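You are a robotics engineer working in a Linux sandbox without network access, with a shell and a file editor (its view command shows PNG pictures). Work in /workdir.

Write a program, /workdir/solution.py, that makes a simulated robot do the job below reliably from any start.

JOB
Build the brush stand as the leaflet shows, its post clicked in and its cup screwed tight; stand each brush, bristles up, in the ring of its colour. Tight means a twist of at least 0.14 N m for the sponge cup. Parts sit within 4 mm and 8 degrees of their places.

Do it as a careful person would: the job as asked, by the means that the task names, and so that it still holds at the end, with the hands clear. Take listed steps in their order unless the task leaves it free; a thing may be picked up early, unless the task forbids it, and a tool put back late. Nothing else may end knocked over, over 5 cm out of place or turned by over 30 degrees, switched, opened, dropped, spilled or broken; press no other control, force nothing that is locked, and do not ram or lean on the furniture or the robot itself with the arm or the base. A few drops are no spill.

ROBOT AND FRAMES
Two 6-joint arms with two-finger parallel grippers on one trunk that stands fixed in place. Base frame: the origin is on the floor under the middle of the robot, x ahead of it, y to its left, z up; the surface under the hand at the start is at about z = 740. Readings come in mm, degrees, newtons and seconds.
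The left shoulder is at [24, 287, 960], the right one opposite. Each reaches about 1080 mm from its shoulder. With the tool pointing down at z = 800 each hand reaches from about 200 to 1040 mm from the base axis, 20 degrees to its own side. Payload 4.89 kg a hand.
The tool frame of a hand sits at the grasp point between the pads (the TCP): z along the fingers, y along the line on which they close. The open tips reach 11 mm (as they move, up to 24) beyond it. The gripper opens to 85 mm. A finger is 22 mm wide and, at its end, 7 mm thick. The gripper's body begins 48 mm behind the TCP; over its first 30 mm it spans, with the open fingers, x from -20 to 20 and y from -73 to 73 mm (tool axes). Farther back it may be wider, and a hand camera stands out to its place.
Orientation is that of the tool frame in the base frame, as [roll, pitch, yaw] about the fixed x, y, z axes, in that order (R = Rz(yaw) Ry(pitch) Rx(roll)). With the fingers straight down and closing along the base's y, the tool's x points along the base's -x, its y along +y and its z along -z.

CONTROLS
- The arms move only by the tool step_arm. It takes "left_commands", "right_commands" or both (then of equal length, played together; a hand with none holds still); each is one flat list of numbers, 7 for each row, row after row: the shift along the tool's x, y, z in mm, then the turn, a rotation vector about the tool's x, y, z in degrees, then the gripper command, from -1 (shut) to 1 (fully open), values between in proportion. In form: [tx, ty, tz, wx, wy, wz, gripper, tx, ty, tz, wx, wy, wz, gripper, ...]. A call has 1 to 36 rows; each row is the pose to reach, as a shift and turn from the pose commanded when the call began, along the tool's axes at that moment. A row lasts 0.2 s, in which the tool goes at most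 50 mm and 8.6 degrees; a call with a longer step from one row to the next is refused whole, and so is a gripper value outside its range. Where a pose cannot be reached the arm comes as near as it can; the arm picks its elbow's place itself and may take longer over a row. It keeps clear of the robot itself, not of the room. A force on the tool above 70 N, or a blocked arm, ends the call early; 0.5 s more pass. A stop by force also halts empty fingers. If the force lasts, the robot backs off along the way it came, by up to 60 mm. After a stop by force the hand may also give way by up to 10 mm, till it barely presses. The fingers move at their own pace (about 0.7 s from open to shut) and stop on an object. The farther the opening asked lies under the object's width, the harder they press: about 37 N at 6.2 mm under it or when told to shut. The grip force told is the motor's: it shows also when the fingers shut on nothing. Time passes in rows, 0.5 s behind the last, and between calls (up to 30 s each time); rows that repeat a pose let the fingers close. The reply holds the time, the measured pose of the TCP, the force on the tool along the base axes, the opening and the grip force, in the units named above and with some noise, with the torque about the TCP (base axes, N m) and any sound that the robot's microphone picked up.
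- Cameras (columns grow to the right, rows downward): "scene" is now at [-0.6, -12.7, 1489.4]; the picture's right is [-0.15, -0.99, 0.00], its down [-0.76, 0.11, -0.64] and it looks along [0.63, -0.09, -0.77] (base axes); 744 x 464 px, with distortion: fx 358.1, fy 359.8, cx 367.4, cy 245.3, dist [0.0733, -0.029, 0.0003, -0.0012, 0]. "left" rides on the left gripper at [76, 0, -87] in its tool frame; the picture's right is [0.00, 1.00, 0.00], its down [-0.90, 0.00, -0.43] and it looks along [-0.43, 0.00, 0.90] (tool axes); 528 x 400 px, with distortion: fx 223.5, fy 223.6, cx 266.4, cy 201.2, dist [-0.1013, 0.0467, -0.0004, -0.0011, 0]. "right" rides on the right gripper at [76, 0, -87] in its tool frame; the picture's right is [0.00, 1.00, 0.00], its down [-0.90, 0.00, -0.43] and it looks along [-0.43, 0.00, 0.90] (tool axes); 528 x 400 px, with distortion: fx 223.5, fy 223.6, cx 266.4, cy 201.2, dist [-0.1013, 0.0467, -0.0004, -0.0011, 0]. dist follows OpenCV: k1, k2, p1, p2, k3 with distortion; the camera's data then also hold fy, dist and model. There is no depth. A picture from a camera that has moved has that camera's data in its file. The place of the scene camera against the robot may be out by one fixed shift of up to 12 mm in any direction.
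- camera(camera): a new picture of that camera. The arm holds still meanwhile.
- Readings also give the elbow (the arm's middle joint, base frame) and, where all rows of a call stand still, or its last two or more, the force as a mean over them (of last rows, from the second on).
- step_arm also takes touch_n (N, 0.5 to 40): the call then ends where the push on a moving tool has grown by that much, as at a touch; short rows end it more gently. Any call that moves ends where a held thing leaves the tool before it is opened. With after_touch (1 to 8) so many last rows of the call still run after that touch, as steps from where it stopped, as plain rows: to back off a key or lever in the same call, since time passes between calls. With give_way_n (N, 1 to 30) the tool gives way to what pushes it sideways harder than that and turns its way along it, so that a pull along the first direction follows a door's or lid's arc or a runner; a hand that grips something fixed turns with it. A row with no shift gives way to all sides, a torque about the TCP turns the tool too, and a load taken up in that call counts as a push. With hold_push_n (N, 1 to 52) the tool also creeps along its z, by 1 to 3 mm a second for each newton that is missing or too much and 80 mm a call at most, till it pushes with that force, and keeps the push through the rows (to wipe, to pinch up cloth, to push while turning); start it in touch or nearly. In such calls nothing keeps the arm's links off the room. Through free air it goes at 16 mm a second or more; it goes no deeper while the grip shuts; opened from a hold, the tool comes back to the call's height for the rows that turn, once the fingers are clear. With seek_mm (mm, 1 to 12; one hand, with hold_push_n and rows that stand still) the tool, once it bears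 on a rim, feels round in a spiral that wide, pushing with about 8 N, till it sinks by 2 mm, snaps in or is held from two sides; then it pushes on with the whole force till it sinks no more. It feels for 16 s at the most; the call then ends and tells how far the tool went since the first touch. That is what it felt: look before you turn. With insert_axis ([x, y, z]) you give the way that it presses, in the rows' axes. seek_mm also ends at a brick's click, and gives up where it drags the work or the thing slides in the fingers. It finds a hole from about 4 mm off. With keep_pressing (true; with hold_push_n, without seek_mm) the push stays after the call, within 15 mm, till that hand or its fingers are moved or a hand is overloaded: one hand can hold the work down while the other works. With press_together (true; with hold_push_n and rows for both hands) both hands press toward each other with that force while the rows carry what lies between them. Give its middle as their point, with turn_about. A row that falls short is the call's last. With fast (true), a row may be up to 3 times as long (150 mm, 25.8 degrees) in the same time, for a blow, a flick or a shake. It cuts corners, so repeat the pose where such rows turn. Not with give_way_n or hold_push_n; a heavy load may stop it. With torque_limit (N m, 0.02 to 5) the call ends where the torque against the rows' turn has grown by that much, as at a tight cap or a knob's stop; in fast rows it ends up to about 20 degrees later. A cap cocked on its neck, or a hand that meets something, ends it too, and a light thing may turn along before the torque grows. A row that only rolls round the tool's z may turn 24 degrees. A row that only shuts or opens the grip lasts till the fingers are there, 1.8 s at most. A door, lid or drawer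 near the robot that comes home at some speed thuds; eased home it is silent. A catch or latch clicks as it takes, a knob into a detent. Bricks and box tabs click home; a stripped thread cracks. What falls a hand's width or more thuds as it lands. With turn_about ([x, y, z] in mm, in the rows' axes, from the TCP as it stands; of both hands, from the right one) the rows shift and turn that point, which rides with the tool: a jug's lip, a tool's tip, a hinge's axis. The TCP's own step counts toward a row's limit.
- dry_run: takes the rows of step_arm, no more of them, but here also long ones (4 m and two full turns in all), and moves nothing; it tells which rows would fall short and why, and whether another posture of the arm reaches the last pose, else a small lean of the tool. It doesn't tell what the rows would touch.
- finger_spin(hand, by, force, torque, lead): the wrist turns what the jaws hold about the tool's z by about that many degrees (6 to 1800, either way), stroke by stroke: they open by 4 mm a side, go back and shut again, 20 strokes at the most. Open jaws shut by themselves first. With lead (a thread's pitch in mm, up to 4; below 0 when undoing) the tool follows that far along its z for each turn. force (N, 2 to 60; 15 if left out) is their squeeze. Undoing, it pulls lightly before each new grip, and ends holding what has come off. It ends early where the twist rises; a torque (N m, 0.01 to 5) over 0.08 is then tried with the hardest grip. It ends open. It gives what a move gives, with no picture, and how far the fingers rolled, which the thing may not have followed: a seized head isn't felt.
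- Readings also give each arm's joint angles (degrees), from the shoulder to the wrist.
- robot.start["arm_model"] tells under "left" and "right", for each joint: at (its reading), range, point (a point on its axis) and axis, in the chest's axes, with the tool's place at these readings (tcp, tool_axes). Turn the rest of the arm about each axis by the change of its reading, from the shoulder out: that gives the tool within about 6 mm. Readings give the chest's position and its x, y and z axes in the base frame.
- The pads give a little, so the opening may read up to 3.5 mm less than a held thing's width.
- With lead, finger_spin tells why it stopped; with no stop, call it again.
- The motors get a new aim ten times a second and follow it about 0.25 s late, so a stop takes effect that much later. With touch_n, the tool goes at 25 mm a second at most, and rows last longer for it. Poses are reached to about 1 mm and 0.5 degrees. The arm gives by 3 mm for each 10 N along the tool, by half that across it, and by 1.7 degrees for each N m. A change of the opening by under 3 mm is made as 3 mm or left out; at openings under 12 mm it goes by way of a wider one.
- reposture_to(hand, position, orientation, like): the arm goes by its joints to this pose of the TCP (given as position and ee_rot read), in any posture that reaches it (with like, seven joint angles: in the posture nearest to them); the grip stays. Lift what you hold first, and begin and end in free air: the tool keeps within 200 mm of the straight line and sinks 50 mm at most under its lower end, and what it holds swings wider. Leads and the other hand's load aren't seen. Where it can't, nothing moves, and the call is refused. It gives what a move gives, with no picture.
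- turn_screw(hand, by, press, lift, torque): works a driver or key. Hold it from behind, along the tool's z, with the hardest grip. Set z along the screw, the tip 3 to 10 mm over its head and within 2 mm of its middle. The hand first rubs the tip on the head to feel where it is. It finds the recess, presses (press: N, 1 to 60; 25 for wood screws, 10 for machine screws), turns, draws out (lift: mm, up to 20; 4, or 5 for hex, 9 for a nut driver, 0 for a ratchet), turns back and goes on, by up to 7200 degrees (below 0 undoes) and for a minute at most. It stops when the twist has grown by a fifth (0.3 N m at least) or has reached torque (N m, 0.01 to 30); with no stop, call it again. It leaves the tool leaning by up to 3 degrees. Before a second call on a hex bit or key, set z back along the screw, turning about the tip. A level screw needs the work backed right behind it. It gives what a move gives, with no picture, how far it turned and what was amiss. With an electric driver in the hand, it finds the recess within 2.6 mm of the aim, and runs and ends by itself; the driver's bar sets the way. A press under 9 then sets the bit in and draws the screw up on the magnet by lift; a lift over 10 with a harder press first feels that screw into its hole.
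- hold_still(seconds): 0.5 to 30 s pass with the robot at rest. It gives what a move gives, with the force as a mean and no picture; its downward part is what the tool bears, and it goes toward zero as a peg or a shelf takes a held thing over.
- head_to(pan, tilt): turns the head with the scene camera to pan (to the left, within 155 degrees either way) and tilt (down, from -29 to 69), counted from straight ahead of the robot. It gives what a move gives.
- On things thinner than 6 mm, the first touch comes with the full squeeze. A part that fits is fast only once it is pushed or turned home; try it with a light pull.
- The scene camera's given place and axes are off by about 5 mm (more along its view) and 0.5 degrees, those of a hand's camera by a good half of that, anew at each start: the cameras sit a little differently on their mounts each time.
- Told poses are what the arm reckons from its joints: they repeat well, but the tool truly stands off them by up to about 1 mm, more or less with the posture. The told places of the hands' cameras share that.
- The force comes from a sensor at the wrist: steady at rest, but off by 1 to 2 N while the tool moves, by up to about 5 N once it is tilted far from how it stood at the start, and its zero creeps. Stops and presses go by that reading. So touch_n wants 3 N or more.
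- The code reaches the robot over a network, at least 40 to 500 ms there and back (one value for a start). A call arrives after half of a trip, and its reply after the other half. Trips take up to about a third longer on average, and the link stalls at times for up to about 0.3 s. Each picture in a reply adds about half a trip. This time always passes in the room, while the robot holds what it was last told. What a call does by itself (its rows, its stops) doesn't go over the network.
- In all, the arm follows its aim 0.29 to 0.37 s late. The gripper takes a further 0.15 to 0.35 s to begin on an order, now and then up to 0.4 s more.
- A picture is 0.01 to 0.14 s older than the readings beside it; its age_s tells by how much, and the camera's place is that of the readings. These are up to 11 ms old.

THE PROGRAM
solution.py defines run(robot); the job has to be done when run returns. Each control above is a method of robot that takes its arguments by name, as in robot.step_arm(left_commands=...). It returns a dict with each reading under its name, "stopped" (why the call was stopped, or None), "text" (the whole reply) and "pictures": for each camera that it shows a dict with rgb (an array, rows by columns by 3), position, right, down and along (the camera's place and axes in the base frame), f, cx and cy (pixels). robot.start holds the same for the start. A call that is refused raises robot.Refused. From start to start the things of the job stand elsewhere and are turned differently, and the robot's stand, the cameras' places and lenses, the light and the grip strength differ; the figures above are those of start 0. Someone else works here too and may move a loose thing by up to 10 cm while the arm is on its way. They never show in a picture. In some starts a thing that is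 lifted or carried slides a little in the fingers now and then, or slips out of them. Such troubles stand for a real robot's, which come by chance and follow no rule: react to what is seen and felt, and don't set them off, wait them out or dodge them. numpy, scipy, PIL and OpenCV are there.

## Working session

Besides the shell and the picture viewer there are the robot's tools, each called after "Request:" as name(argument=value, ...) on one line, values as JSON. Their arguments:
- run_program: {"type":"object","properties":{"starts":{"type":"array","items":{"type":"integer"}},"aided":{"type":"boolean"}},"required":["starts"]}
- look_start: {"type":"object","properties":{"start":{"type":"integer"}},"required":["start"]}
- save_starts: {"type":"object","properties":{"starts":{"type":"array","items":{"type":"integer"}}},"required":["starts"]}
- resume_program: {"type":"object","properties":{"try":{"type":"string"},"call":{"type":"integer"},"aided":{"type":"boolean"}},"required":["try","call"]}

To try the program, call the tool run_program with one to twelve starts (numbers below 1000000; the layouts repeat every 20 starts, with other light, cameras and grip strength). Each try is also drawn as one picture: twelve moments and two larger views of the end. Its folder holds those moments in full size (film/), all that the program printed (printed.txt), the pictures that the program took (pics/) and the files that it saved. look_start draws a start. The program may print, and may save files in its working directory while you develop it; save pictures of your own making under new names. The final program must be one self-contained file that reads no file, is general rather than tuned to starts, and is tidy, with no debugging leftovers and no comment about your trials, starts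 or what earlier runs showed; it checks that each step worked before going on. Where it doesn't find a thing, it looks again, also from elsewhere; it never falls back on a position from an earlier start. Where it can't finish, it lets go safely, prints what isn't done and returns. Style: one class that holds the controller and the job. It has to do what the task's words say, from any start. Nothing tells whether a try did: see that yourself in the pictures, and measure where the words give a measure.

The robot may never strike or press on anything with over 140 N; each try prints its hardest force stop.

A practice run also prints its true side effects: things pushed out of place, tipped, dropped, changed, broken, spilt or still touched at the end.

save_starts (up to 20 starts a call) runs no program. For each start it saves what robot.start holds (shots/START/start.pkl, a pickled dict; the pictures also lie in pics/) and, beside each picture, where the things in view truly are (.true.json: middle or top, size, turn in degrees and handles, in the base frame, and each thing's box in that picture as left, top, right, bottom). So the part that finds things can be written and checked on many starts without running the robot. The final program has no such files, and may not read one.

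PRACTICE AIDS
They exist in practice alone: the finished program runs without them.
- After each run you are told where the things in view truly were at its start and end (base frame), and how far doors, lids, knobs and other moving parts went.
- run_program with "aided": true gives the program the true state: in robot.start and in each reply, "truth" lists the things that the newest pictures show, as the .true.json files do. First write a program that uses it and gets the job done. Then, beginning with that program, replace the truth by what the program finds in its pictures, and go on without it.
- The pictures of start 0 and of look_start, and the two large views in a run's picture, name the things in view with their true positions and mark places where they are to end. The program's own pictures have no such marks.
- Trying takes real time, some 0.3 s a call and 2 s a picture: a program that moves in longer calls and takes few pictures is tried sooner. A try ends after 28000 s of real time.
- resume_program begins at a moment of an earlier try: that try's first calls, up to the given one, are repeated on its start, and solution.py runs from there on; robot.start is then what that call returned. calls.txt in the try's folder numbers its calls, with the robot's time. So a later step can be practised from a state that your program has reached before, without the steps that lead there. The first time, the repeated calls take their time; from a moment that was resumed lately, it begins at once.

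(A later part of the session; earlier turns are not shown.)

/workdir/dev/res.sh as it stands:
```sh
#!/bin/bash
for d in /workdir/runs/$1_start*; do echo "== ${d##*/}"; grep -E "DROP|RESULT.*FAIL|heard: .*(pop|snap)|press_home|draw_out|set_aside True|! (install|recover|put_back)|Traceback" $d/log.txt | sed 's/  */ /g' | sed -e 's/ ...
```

Request:
run_program(starts=[263,264,268,269,270,271,272,273], aided=true)

```text
start 263: the program ran to its end; ended at 4206 s after 3486 calls; force stops 0; side effects: none; picture: runs/040_start263/film.png
truly, at the start (base frame, mm): black sleeve middle [582.0, 180.0, 774.0], turned -113.0 degrees; guide disc middle [739.0, 256.0, 766.0], turned -99.0 degrees; gold sleeve middle [809.0, 112.0, 776.0], turned 133.0 degrees; blending egg middle [561.0, 120.0, 783.0], turned -90.0 degrees; pink powder brush middle [732.0, -304.0, 832.0], turned -89.0 degrees; teal crease brush middle [581.0, -247.0, 820.0], turned -89.0 degrees; red blush brush middle [656.0, -245.0, 828.0], turned -89.0 degrees; yellow shadow brush middle [583.0, -367.0, 818.0], turned -89.0 degrees; purple buffing brush middle [658.0, -365.0, 826.0], turned -89.0 degrees; green brow brush middle [657.0, -305.0, 816.0], turned -89.0 degrees; blue contour brush middle [733.0, -364.0, 828.0], turned -89.0 degrees; orange smudge brush middle [582.0, -307.0, 816.0], turned -89.0 degrees; white highlight brush middle [731.0, -244.0, 830.0], turned -89.0 degrees; gold post middle [623.0, 268.0, 805.0], turned -90.0 degrees; sponge cup middle [686.0, 119.0, 769.0], turned 69.0 degrees; brush block middle [657.0, -306.0, 758.0], turned -89.0 degrees
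truly, at the end (base frame, mm): guide disc middle [676.0, -50.0, 808.0], turned -92.0 degrees; gold sleeve middle [672.0, -50.0, 838.0], turned 114.0 degrees; blending egg middle [671.0, -51.0, 906.0], turned -110.0 degrees; pink powder brush middle [732.0, -304.0, 832.0], turned -89.0 degrees; teal crease brush middle [581.0, -247.0, 820.0], turned -90.0 degrees; red blush brush middle [682.0, 9.0, 828.0], turned 151.0 degrees; yellow shadow brush middle [718.0, -12.0, 818.0], turned -164.0 degrees; purple buffing brush middle [637.0, -283.0, 785.0], turned 6.0 degrees; green brow brush middle [718.0, -89.0, 816.0], turned -117.0 degrees; blue contour brush middle [733.0, -364.0, 828.0], turned -89.0 degrees; orange smudge brush middle [582.0, -307.0, 816.0], turned -89.0 degrees; white highlight brush middle [731.0, -244.0, 830.0], turned -89.0 degrees; sponge cup middle [672.0, -50.0, 873.0], turned 54.0 degrees; marble foot middle [676.0, -50.0, 751.0], turned -90.0 degrees; brush stand leaflet middle [946.0, -50.0, 873.0], turned -90.0 degrees; parts board middle [676.0, 189.0, 748.0], turned -90.0 degrees
solution.py:1474: UserWarning: Gimbal lock detected. Setting third angle to zero since it is not possible to uniquely determine all angles.
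  takes = ways_to_hold(hand, name, frame, hold, self.poses, any_side)
END time 9
real 2637 cpu 587

start 264: the program ran to its end; ended at 3097 s after 3254 calls; force stops 0; side effects: none; picture: runs/040_start264/film.png
truly, at the start (base frame, mm): black sleeve middle [612.0, 217.0, 774.0], turned -96.0 degrees; guide disc middle [729.0, 198.0, 766.0], turned -87.0 degrees; gold sleeve middle [624.0, 122.0, 776.0], turned -87.0 degrees; blending egg middle [547.0, 183.0, 783.0], turned -72.0 degrees; pink powder brush middle [740.0, -276.0, 832.0], turned -92.0 degrees; teal crease brush middle [591.0, -212.0, 820.0], turned -92.0 degrees; red blush brush middle [666.0, -214.0, 828.0], turned -92.0 degrees; yellow shadow brush middle [588.0, -332.0, 818.0], turned -92.0 degrees; purple buffing brush middle [663.0, -334.0, 826.0], turned -92.0 degrees; green brow brush middle [665.0, -274.0, 816.0], turned -92.0 degrees; blue contour brush middle [738.0, -336.0, 828.0], turned -92.0 degrees; orange smudge brush middle [590.0, -272.0, 816.0], turned -92.0 degrees; white highlight brush middle [741.0, -216.0, 830.0], turned -92.0 degrees; gold post middle [621.0, 270.0, 805.0], turned -87.0 degrees; sponge cup middle [533.0, 316.0, 758.0], turned -165.0 degrees; parts board middle [677.0, 195.0, 748.0], turned -87.0 degrees
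truly, at the end (base frame, mm): guide disc middle [676.0, -49.0, 808.0], turned -92.0 degrees; gold sleeve middle [672.0, -49.0, 838.0], turned -105.0 degrees; blending egg middle [672.0, -48.0, 906.0], turned -91.0 degrees; pink powder brush middle [742.0, -274.0, 832.0], turned -92.0 degrees; teal crease brush middle [593.0, -210.0, 820.0], turned -92.0 degrees; red blush brush middle [668.0, -212.0, 828.0], turned -92.0 degrees; yellow shadow brush middle [591.0, -330.0, 818.0], turned -90.0 degrees; purple buffing brush middle [635.0, -258.0, 786.0], turned -154.0 degrees; green brow brush middle [717.0, -88.0, 816.0], turned -96.0 degrees; blue contour brush middle [740.0, -334.0, 828.0], turned -92.0 degrees; orange smudge brush middle [592.0, -270.0, 816.0], turned -92.0 degrees; white highlight brush middle [743.0, -214.0, 830.0], turned -92.0 degrees; sponge cup middle [671.0, -49.0, 873.0], turned 56.0 degrees; purple pyjama shorts middle [710.0, -911.0, 773.0], its own corners (two of the hem, then the upper outer ends) [[659.0, -903.0, 741.0], [665.0, -1022.0, 741.0], [774.0, -1035.0, 745.0], [799.0, -885.0, 743.0]], the middle of its top edge [728.0, -990.0, 741.0], 18% lying open; parts board middle [677.0, 195.0, 748.0], turned -87.0 degrees; brush block middle [667.0, -273.0, 758.0], turned -92.0 degrees
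solution.py:1474: UserWarning: Gimbal lock detected. Setting third angle to zero since it is not possible to uniquely determine all angles.
  takes = ways_to_hold(hand, name, frame, hold, self.poses, any_side)
Stopped: the yellow could not be put in its place.
Not in place: purple, yellow, red, teal, pink, white, orange, blue.
The post is no longer clicked in.
real 2179 cpu 537

start 268: the program ran to its end; ended at 2464 s after 1601 calls; force stops 0; side effects: none; picture: runs/040_start268/film.png
truly, at the start (base frame, mm): black sleeve middle [505.0, 274.0, 753.0], turned 90.0 degrees; guide disc middle [741.0, 230.0, 766.0], turned 93.0 degrees; gold sleeve middle [546.0, 186.0, 776.0], turned 101.0 degrees; blending egg middle [565.0, 340.0, 783.0], turned 167.0 degrees; pink powder brush middle [745.0, -249.0, 832.0], turned -91.0 degrees; teal crease brush middle [595.0, -188.0, 820.0], turned -91.0 degrees; red blush brush middle [670.0, -188.0, 828.0], turned -91.0 degrees; yellow shadow brush middle [594.0, -308.0, 818.0], turned -91.0 degrees; purple buffing brush middle [669.0, -308.0, 826.0], turned -91.0 degrees; green brow brush middle [670.0, -248.0, 816.0], turned -91.0 degrees; blue contour brush middle [744.0, -309.0, 828.0], turned -91.0 degrees; orange smudge brush middle [595.0, -248.0, 816.0], turned -91.0 degrees; white highlight brush middle [745.0, -189.0, 830.0], turned -91.0 degrees; gold post middle [625.0, 341.0, 805.0], turned -92.0 degrees; sponge cup middle [603.0, 239.0, 769.0], turned -11.0 degrees; brush block middle [669.0, -249.0, 758.0], turned -91.0 degrees
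truly, at the end (base frame, mm): guide disc middle [676.0, 1.0, 808.0], turned -88.0 degrees; gold sleeve middle [672.0, 1.0, 838.0], turned 92.0 degrees; blending egg middle [672.0, 1.0, 906.0], turned 139.0 degrees; pink powder brush middle [615.0, 21.0, 832.0], turned -49.0 degrees; teal crease brush middle [641.0, 53.0, 820.0], turned -92.0 degrees; red blush brush middle [681.0, 60.0, 828.0], turned -46.0 degrees; yellow shadow brush middle [717.0, 40.0, 818.0], turned -150.0 degrees; purple buffing brush middle [732.0, 2.0, 826.0], turned -60.0 degrees; green brow brush middle [719.0, -37.0, 816.0], turned 77.0 degrees; blue contour brush middle [743.0, -309.0, 828.0], turned -90.0 degrees; orange smudge brush middle [671.0, -230.0, 782.0], turned -103.0 degrees; white highlight brush middle [615.0, -20.0, 830.0], turned -2.0 degrees; sponge cup middle [671.0, 1.0, 873.0], turned -36.0 degrees; brush block middle [669.0, -249.0, 758.0], turned -90.0 degrees; purple pyjama shorts middle [710.0, -861.0, 773.0], its own corners (two of the hem, then the upper outer ends) [[659.0, -853.0, 741.0], [665.0, -972.0, 741.0], [774.0, -985.0, 745.0], [799.0, -835.0, 743.0]], the middle of its top edge [728.0, -940.0, 741.0], 18% lying open; parts board middle [674.0, 261.0, 748.0], turned -92.0 degrees
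Stopped: the blue could not be put in its place.
Not in place: orange, blue.
The post is no longer clicked in.
real 1587 cpu 129

start 269: the program ran to its end; ended at 2492 s after 1415 calls; force stops 0; side effects: none; picture: runs/040_start269/film.png
truly, at the start (base frame, mm): black sleeve middle [414.0, 255.0, 774.0], turned 85.0 degrees; guide disc middle [589.0, 195.0, 766.0], turned -88.0 degrees; gold sleeve middle [369.0, 232.0, 754.0], turned 81.0 degrees; blending egg middle [424.0, 120.0, 783.0], turned -88.0 degrees; pink powder brush middle [563.0, -288.0, 832.0], turned -90.0 degrees; teal crease brush middle [414.0, -227.0, 820.0], turned -90.0 degrees; red blush brush middle [489.0, -228.0, 828.0], turned -90.0 degrees; yellow shadow brush middle [413.0, -347.0, 818.0], turned -90.0 degrees; purple buffing brush middle [488.0, -348.0, 826.0], turned -90.0 degrees; green brow brush middle [488.0, -288.0, 816.0], turned -90.0 degrees; blue contour brush middle [563.0, -348.0, 828.0], turned -90.0 degrees; orange smudge brush middle [413.0, -287.0, 816.0], turned -90.0 degrees; white highlight brush middle [564.0, -228.0, 830.0], turned -90.0 degrees; gold post middle [481.0, 270.0, 805.0], turned -88.0 degrees; sponge cup middle [454.0, 186.0, 769.0], turned -88.0 degrees; parts board middle [537.0, 194.0, 748.0], turned -88.0 degrees
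truly, at the end (base frame, mm): guide disc middle [525.0, -48.0, 808.0], turned -88.0 degrees; gold sleeve middle [521.0, -48.0, 838.0], turned -8.0 degrees; blending egg middle [522.0, -48.0, 906.0], turned -85.0 degrees; pink powder brush middle [464.0, -29.0, 832.0], turned -61.0 degrees; teal crease brush middle [490.0, 4.0, 820.0], turned -75.0 degrees; red blush brush middle [531.0, 11.0, 828.0], turned -45.0 degrees; yellow shadow brush middle [567.0, -9.0, 818.0], turned 136.0 degrees; purple buffing brush middle [581.0, -48.0, 826.0], turned -60.0 degrees; green brow brush middle [568.0, -86.0, 816.0], turned -80.0 degrees; blue contour brush middle [563.0, -348.0, 828.0], turned -89.0 degrees; orange smudge brush middle [492.0, -100.0, 816.0], turned 64.0 degrees; white highlight brush middle [465.0, -69.0, 830.0], turned 2.0 degrees; sponge cup middle [521.0, -48.0, 873.0], turned -126.0 degrees; purple pyjama shorts middle [560.0, -911.0, 773.0], its own corners (two of the hem, then the upper outer ends) [[509.0, -902.0, 741.0], [516.0, -1022.0, 741.0], [624.0, -1034.0, 745.0], [650.0, -885.0, 743.0]], the middle of its top edge [579.0, -989.0, 741.0], 18% lying open; brush block middle [488.0, -288.0, 758.0], turned -90.0 degrees; parts board middle [537.0, 194.0, 748.0], turned -88.0 degrees
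Stopped: the post does not click in.
Not in place: blue.
The post is no longer clicked in.
real 1463 cpu 168

start 270: the program ran to its end; ended at 2731 s after 1727 calls; force stops 0; side effects: none; picture: runs/040_start270/film.png
truly, at the start (base frame, mm): black sleeve middle [435.0, 218.0, 774.0], turned -16.0 degrees; guide disc middle [581.0, 162.0, 766.0], turned -89.0 degrees; gold sleeve middle [473.0, 90.0, 776.0], turned -89.0 degrees; blending egg middle [334.0, 98.0, 757.0], turned -94.0 degrees; pink powder brush middle [584.0, -343.0, 832.0], turned -96.0 degrees; teal crease brush middle [441.0, -268.0, 820.0], turned -96.0 degrees; red blush brush middle [515.0, -275.0, 828.0], turned -96.0 degrees; yellow shadow brush middle [428.0, -387.0, 818.0], turned -96.0 degrees; purple buffing brush middle [503.0, -395.0, 826.0], turned -96.0 degrees; green brow brush middle [509.0, -335.0, 816.0], turned -96.0 degrees; blue contour brush middle [577.0, -403.0, 828.0], turned -96.0 degrees; orange smudge brush middle [434.0, -327.0, 816.0], turned -96.0 degrees; white highlight brush middle [590.0, -283.0, 830.0], turned -96.0 degrees; gold post middle [474.0, 238.0, 805.0], turned -89.0 degrees; sponge cup middle [446.0, 155.0, 769.0], turned -89.0 degrees; brush block middle [509.0, -335.0, 758.0], turned -96.0 degrees
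truly, at the end (base frame, mm): guide disc middle [524.0, -100.0, 808.0], turned -93.0 degrees; gold sleeve middle [520.0, -100.0, 838.0], turned -106.0 degrees; blending egg middle [521.0, -101.0, 906.0], turned 32.0 degrees; pink powder brush middle [465.0, -78.0, 832.0], turned -83.0 degrees; teal crease brush middle [491.0, -47.0, 820.0], turned -86.0 degrees; red blush brush middle [532.0, -40.0, 828.0], turned -104.0 degrees; yellow shadow brush middle [567.0, -62.0, 818.0], turned 127.0 degrees; purple buffing brush middle [580.0, -101.0, 826.0], turned -60.0 degrees; green brow brush middle [565.0, -140.0, 816.0], turned 32.0 degrees; blue contour brush middle [529.0, -159.0, 828.0], turned 3.0 degrees; orange smudge brush middle [489.0, -151.0, 816.0], turned -40.0 degrees; white highlight brush middle [464.0, -119.0, 830.0], turned -63.0 degrees; sponge cup middle [520.0, -100.0, 873.0], turned -120.0 degrees; purple pyjama shorts middle [560.0, -961.0, 773.0], its own corners (two of the hem, then the upper outer ends) [[509.0, -952.0, 741.0], [516.0, -1072.0, 741.0], [624.0, -1084.0, 745.0], [650.0, -935.0, 743.0]], the middle of its top edge [579.0, -1039.0, 741.0], 18% lying open; parts board middle [529.0, 161.0, 748.0], turned -89.0 degrees; brush block middle [509.0, -335.0, 758.0], turned -96.0 degrees
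The stand is built and every brush stands in its ring.
real 1680 cpu 188

start 271: the program ran to its end; ended at 1993 s after 1299 calls; force stops 0; side effects: none; picture: runs/040_start271/film.png
truly, at the start (base frame, mm): black sleeve middle [609.0, 214.0, 774.0], turned -95.0 degrees; guide disc middle [728.0, 190.0, 766.0], turned -90.0 degrees; gold sleeve middle [586.0, 116.0, 776.0], turned 122.0 degrees; blending egg middle [553.0, 172.0, 783.0], turned 71.0 degrees; pink powder brush middle [717.0, -303.0, 832.0], turned -89.0 degrees; teal crease brush middle [566.0, -245.0, 820.0], turned -89.0 degrees; red blush brush middle [641.0, -244.0, 828.0], turned -89.0 degrees; yellow shadow brush middle [568.0, -365.0, 818.0], turned -89.0 degrees; purple buffing brush middle [643.0, -364.0, 826.0], turned -89.0 degrees; green brow brush middle [642.0, -304.0, 816.0], turned -89.0 degrees; blue contour brush middle [718.0, -363.0, 828.0], turned -89.0 degrees; orange smudge brush middle [567.0, -305.0, 816.0], turned -89.0 degrees; white highlight brush middle [716.0, -243.0, 830.0], turned -89.0 degrees; gold post middle [623.0, 268.0, 805.0], turned -90.0 degrees; sponge cup middle [551.0, 291.0, 769.0], turned 58.0 degrees; parts board middle [676.0, 190.0, 748.0], turned -90.0 degrees
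truly, at the end (base frame, mm): guide disc middle [675.0, -49.0, 808.0], turned -89.0 degrees; gold sleeve middle [671.0, -49.0, 838.0], turned 109.0 degrees; blending egg middle [671.0, -50.0, 906.0], turned 55.0 degrees; pink powder brush middle [717.0, -301.0, 832.0], turned -89.0 degrees; teal crease brush middle [565.0, -244.0, 820.0], turned -89.0 degrees; red blush brush middle [682.0, 10.0, 828.0], turned -43.0 degrees; yellow shadow brush middle [718.0, -11.0, 818.0], turned -165.0 degrees; purple buffing brush middle [732.0, -49.0, 826.0], turned -59.0 degrees; green brow brush middle [718.0, -88.0, 816.0], turned -119.0 degrees; blue contour brush middle [718.0, -361.0, 828.0], turned -89.0 degrees; orange smudge brush middle [566.0, -304.0, 816.0], turned -89.0 degrees; white highlight brush middle [715.0, -241.0, 830.0], turned -89.0 degrees; sponge cup middle [672.0, -49.0, 873.0], turned 34.0 degrees; brush block middle [641.0, -303.0, 758.0], turned -89.0 degrees; purple pyjama shorts middle [710.0, -911.0, 773.0], its own corners (two of the hem, then the upper outer ends) [[659.0, -903.0, 741.0], [665.0, -1022.0, 741.0], [774.0, -1035.0, 745.0], [799.0, -885.0, 743.0]], the middle of its top edge [728.0, -990.0, 741.0], 18% lying open; parts board middle [676.0, 190.0, 748.0], turned -90.0 degrees
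Stopped: the pink could not be put in its place.
Not in place: teal, pink, white, orange, blue.
The post is no longer clicked in.
real 1149 cpu 97

start 272: the program ran to its end; ended at 1821 s after 1614 calls; force stops 0; side effects: none; picture: runs/040_start272/film.png
truly, at the start (base frame, mm): black sleeve middle [457.0, 255.0, 774.0], turned -85.0 degrees; guide disc middle [628.0, 184.0, 766.0], turned -90.0 degrees; gold sleeve middle [519.0, 115.0, 776.0], turned -90.0 degrees; blending egg middle [461.0, 115.0, 783.0], turned -90.0 degrees; pink powder brush middle [616.0, -292.0, 832.0], turned -93.0 degrees; teal crease brush middle [470.0, -224.0, 820.0], turned -93.0 degrees; red blush brush middle [545.0, -228.0, 828.0], turned -93.0 degrees; yellow shadow brush middle [463.0, -344.0, 818.0], turned -93.0 degrees; purple buffing brush middle [538.0, -348.0, 826.0], turned -93.0 degrees; green brow brush middle [541.0, -288.0, 816.0], turned -93.0 degrees; blue contour brush middle [613.0, -352.0, 828.0], turned -93.0 degrees; orange smudge brush middle [467.0, -284.0, 816.0], turned -93.0 degrees; white highlight brush middle [620.0, -232.0, 830.0], turned -93.0 degrees; gold post middle [524.0, 263.0, 805.0], turned -90.0 degrees; sponge cup middle [493.0, 180.0, 769.0], turned -90.0 degrees; parts board middle [576.0, 184.0, 748.0], turned -90.0 degrees
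truly, at the end (base frame, mm): guide disc middle [576.0, -49.0, 808.0], turned -88.0 degrees; gold sleeve middle [572.0, -49.0, 838.0], turned -86.0 degrees; blending egg middle [572.0, -49.0, 904.0], turned -87.0 degrees; pink powder brush middle [514.0, -29.0, 832.0], turned -71.0 degrees; teal crease brush middle [541.0, 2.0, 820.0], turned 31.0 degrees; red blush brush middle [581.0, 10.0, 828.0], turned -61.0 degrees; yellow shadow brush middle [632.0, -6.0, 826.0], turned 130.0 degrees; purple buffing brush middle [633.0, -49.0, 826.0], turned -48.0 degrees; green brow brush middle [618.0, -88.0, 816.0], turned -104.0 degrees; blue contour brush middle [583.0, -108.0, 828.0], turned 0.0 degrees; orange smudge brush middle [543.0, -102.0, 816.0], turned 19.0 degrees; white highlight brush middle [516.0, -70.0, 830.0], turned 0.0 degrees; sponge cup middle [572.0, -49.0, 872.0], turned -127.0 degrees; purple pyjama shorts middle [610.0, -911.0, 773.0], its own corners (two of the hem, then the upper outer ends) [[559.0, -902.0, 741.0], [566.0, -1022.0, 741.0], [674.0, -1034.0, 745.0], [700.0, -885.0, 743.0]], the middle of its top edge [629.0, -989.0, 741.0], 18% lying open; brush block middle [541.0, -288.0, 758.0], turned -93.0 degrees; parts board middle [576.0, 184.0, 748.0], turned -90.0 degrees
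The stand is built and every brush stands in its ring.
real 1155 cpu 177

start 273: the program ran to its end; ended at 2438 s after 2373 calls; force stops 0; side effects: none; picture: runs/040_start273/film.png
truly, at the start (base frame, mm): black sleeve middle [483.0, 326.0, 754.0], turned 32.0 degrees; guide disc middle [678.0, 173.0, 766.0], turned -95.0 degrees; gold sleeve middle [564.0, 112.0, 776.0], turned -95.0 degrees; blending egg middle [506.0, 117.0, 783.0], turned -95.0 degrees; pink powder brush middle [668.0, -282.0, 832.0], turned -83.0 degrees; teal crease brush middle [512.0, -240.0, 820.0], turned -83.0 degrees; red blush brush middle [586.0, -231.0, 828.0], turned -83.0 degrees; yellow shadow brush middle [526.0, -359.0, 818.0], turned -83.0 degrees; purple buffing brush middle [601.0, -350.0, 826.0], turned -83.0 degrees; green brow brush middle [593.0, -291.0, 816.0], turned -83.0 degrees; blue contour brush middle [675.0, -341.0, 828.0], turned -83.0 degrees; orange smudge brush middle [519.0, -300.0, 816.0], turned -83.0 degrees; white highlight brush middle [661.0, -222.0, 830.0], turned -83.0 degrees; gold post middle [580.0, 260.0, 805.0], turned -95.0 degrees; sponge cup middle [543.0, 179.0, 769.0], turned -95.0 degrees; parts board middle [626.0, 178.0, 748.0], turned -95.0 degrees
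truly, at the end (base frame, mm): guide disc middle [626.0, -51.0, 808.0], turned -87.0 degrees; gold sleeve middle [622.0, -51.0, 838.0], turned -99.0 degrees; blending egg middle [621.0, -51.0, 906.0], turned -106.0 degrees; pink powder brush middle [670.0, -282.0, 832.0], turned -83.0 degrees; teal crease brush middle [513.0, -241.0, 820.0], turned -83.0 degrees; red blush brush middle [588.0, -231.0, 828.0], turned -83.0 degrees; yellow shadow brush middle [528.0, -360.0, 818.0], turned -79.0 degrees; purple buffing brush middle [610.0, -274.0, 786.0], turned -112.0 degrees; green brow brush middle [669.0, -88.0, 816.0], turned -152.0 degrees; blue contour brush middle [678.0, -341.0, 828.0], turned -83.0 degrees; orange smudge brush middle [521.0, -301.0, 816.0], turned -83.0 degrees; white highlight brush middle [662.0, -222.0, 830.0], turned -83.0 degrees; sponge cup middle [622.0, -51.0, 873.0], turned -133.0 degrees; purple pyjama shorts middle [660.0, -911.0, 773.0], its own corners (two of the hem, then the upper outer ends) [[609.0, -902.0, 741.0], [616.0, -1022.0, 741.0], [724.0, -1034.0, 745.0], [750.0, -885.0, 743.0]], the middle of its top edge [679.0, -989.0, 741.0], 18% lying open; brush block middle [595.0, -292.0, 758.0], turned -83.0 degrees; parts board middle [626.0, 178.0, 748.0], turned -95.0 degrees
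solution.py:1474: UserWarning: Gimbal lock detected. Setting third angle to zero since it is not possible to uniquely determine all angles.
  takes = ways_to_hold(hand, name, frame, hold, self.poses, any_side)
Stopped: the yellow could not be put in its place.
Not in place: purple, yellow, red, teal, pink, white, orange, blue.
The post is no longer clicked in.
real 1934 cpu 527
```

```bash
cd /workdir && ls && wc -l src/*.py
```

```text
__pycache__
build.sh
dev
pics
runs
shots
solution.py
solution_037.py
src
src_020
src_025
src_026
src_028
src_036
src_037
start0
  485 src/a_head.py
  490 src/b_see.py
  922 src/c_class.py
 1897 total
```

```bash
cd /workdir && dev/res.sh 040 2>&1 | cut -c1-220 | head -150
```

```text
== 040_start263
615.9  DROP purple tip at [ 657.5 -366.4 902.6]
868.3  ! install ('the green is not where it was')
1071.2  ! install ('the green is not gripped as meant')
    x3
1566.1  RESULT right purple FAIL 985 s
1736.5  ! install ('the green is not gripped as meant')
    x5
2652.7  RESULT left purple FAIL 1087 s
2815.7  DROP WEDGE red
2980.3  < draw_out cpu 0.0
3127.3  ! install ('the red does not go in')
3366.8  < set_aside True red [675.7 144.4 765.1]
3502.6  heard: pop']
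3502.6  DROP POP teal True
3517.8  ! install ('the teal does not go in')
3606.3  ! press_home ('the post does not click in')
3606.3  ! recover ('the post does not click in')
3701.9  ! press_home ('the post does not click in')
3701.9  ! recover ('the post does not click in')
3777.1  ! press_home ('the post does not click in')
3777.1  ! recover ('the post does not click in')
3851.4  ! press_home ('the post does not click in')
3851.4  ! recover ('the post does not click in')
3859.2  RESULT right teal FAIL 402 s
3933.8  ! press_home ('the post does not click in')
== 040_start264
344.0  < set_aside True cup [676.2 196.1 769.5]
611.8  DROP purple tip at [ 663.7 -334.6 954.5]
856.9  ! install ('the green is not gripped as meant')
    x4
1500.2  RESULT right purple FAIL 920 s
1803.2  ! install ('the green is not gripped as meant')
    x4
2373.2  RESULT left purple FAIL 873 s
2464.9  heard: pop']
2464.9  DROP POP yellow True
2474.7  ! install ('the yellow does not go in')
2552.9  ! press_home ('the post does not click in')
2552.9  ! recover ('the post does not click in')
2638.3  ! press_home ('the post does not click in')
2638.3  ! recover ('the post does not click in')
2697.6  ! press_home ('the post does not click in')
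2697.6  ! recover ('the post does not click in')
2757.8  ! press_home ('the post does not click in')
2757.8  ! recover ('the post does not click in')
2764.7  RESULT right yellow FAIL 347 s
2831.1  ! press_home ('the post does not click in')
2831.1  ! recover ('the post does not click in')
2891.2  ! press_home ('the post does not click in')
2891.2  ! recover ('the post does not click in')
2951.3  ! press_home ('the post does not click in')
== 040_start268
629.9  DROP green tip at [ 669.3 -249.4 937.2]
835.7  < set_aside True green [673.3 261. 761.4]
1192.9  heard: pop']
1192.9  DROP POP orange True
1202.6  ! install ('the orange does not go in')
1268.6  ! press_home ('the post does not click in')
1268.6  ! recover ('the post does not click in')
1372.6  ! press_home ('the post does not click in')
1372.6  ! recover ('the post does not click in')
1433.6  ! press_home ('the post does not click in')
1433.6  ! recover ('the post does not click in')
1493.9  ! press_home ('the post does not click in')
1493.9  ! recover ('the post does not click in')
1500.7  RESULT right orange FAIL 352 s
1566.9  ! press_home ('the post does not click in')
1566.9  ! recover ('the post does not click in')
1627.8  ! press_home ('the post does not click in')
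1627.8  ! recover ('the post does not click in')
1687.9  ! press_home ('the post does not click in')
1687.9  ! recover ('the post does not click in')
1747.9  ! press_home ('the post does not click in')
1747.9  ! recover ('the post does not click in')
1809.4  ! press_home ('the post does not click in')
1809.4  ! recover ('the post does not click in')
1816.2  RESULT left orange FAIL 316 s
== 040_start269
390.4  < set_aside True gold sleeve [595.5 196.6 769.5]
793.3  DROP green tip at [ 489.6 -287.6 902.3]
1186.3  DROP WEDGE pink
1530.1  < draw_out cpu 0.0
1721.2  heard: pop']
1721.2  DROP POP blue True
1728.6  ! install ('the blue does not go in')
1815.5  ! press_home ('the post does not click in')
1815.5  ! recover ('the post does not click in')
1905.5  ! press_home ('the post does not click in')
1905.5  ! recover ('the post does not click in')
1973.4  ! press_home ('the post does not click in')
1973.4  ! recover ('the post does not click in')
2041.7  ! press_home ('the post does not click in')
2041.7  ! recover ('the post does not click in')
2049.1  RESULT right blue FAIL 377 s
2123.7  ! press_home ('the post does not click in')
2123.7  ! recover ('the post does not click in')
2190.8  ! press_home ('the post does not click in')
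2190.8  ! recover ('the post does not click in')
2262.8  ! press_home ('the post does not click in')
2262.8  ! recover ('the post does not click in')
2326.0  ! press_home ('the post does not click in')
2326.0  ! recover ('the post does not click in')
2393.6  ! press_home ('the post does not click in')
== 040_start270
574.2  < set_aside True egg [526.3 161.1 773.5]
682.8  DROP purple tip at [ 503.8 -396. 954.5]
870.8  ! install ('the purple is not gripped as meant')
1031.6  < set_aside True purple [526.3 161.1 765.5]
1265.3  DROP WEDGE red
1424.5  < draw_out cpu 0.0
1591.7  heard: pop']
1591.7  DROP POP white True
1601.5  ! install ('the white does not go in')
1671.7  ! press_home ('the post does not click in')
1671.7  ! recover ('the post does not click in')
1673.9  ! put_back ('the right hand was held up')
1740.3  ! press_home ('the post does not click in')
1740.3  ! recover ('the post does not click in')
1742.5  ! put_back ('the right hand was held up')
    x2
1775.2  RESULT right white FAIL 224 s
1841.0  ! press_home ('the post does not click in')
1841.0  ! recover ('the post does not click in')
1897.4  ! press_home ('the post does not click in')
1897.4  ! recover ('the post does not click in')
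1960.7  ! press_home ('the post does not click in')
1960.7  ! recover ('the post does not click in')
2024.8  ! press_home ('the post does not click in')
2024.8  ! recover ('the post does not click in')
== 040_start271
583.6  DROP green tip at [ 642. -303.3 937.2]
914.6  heard: pop']
914.6  DROP POP teal True
927.8  ! install ('the teal does not go in')
985.9  ! press_home ('the post does not click in')
985.9  ! recover ('the post does not click in')
1076.8  ! press_home ('the post does not click in')
1076.8  ! recover ('the post does not click in')
1131.3  ! press_home ('the post does not click in')
1131.3  ! recover ('the post does not click in')
1182.2  ! press_home ('the post does not click in')
1182.2  ! recover ('the post does not click in')
1188.8  RESULT right teal FAIL 313 s
1243.5  ! press_home ('the post does not click in')
1243.5  ! recover ('the post does not click in')
1292.5  ! press_home ('the post does not click in')
1292.5  ! recover ('the post does not click in')
1344.7  ! press_home ('the post does not click in')
1344.7  ! recover ('the post does not click in')
```

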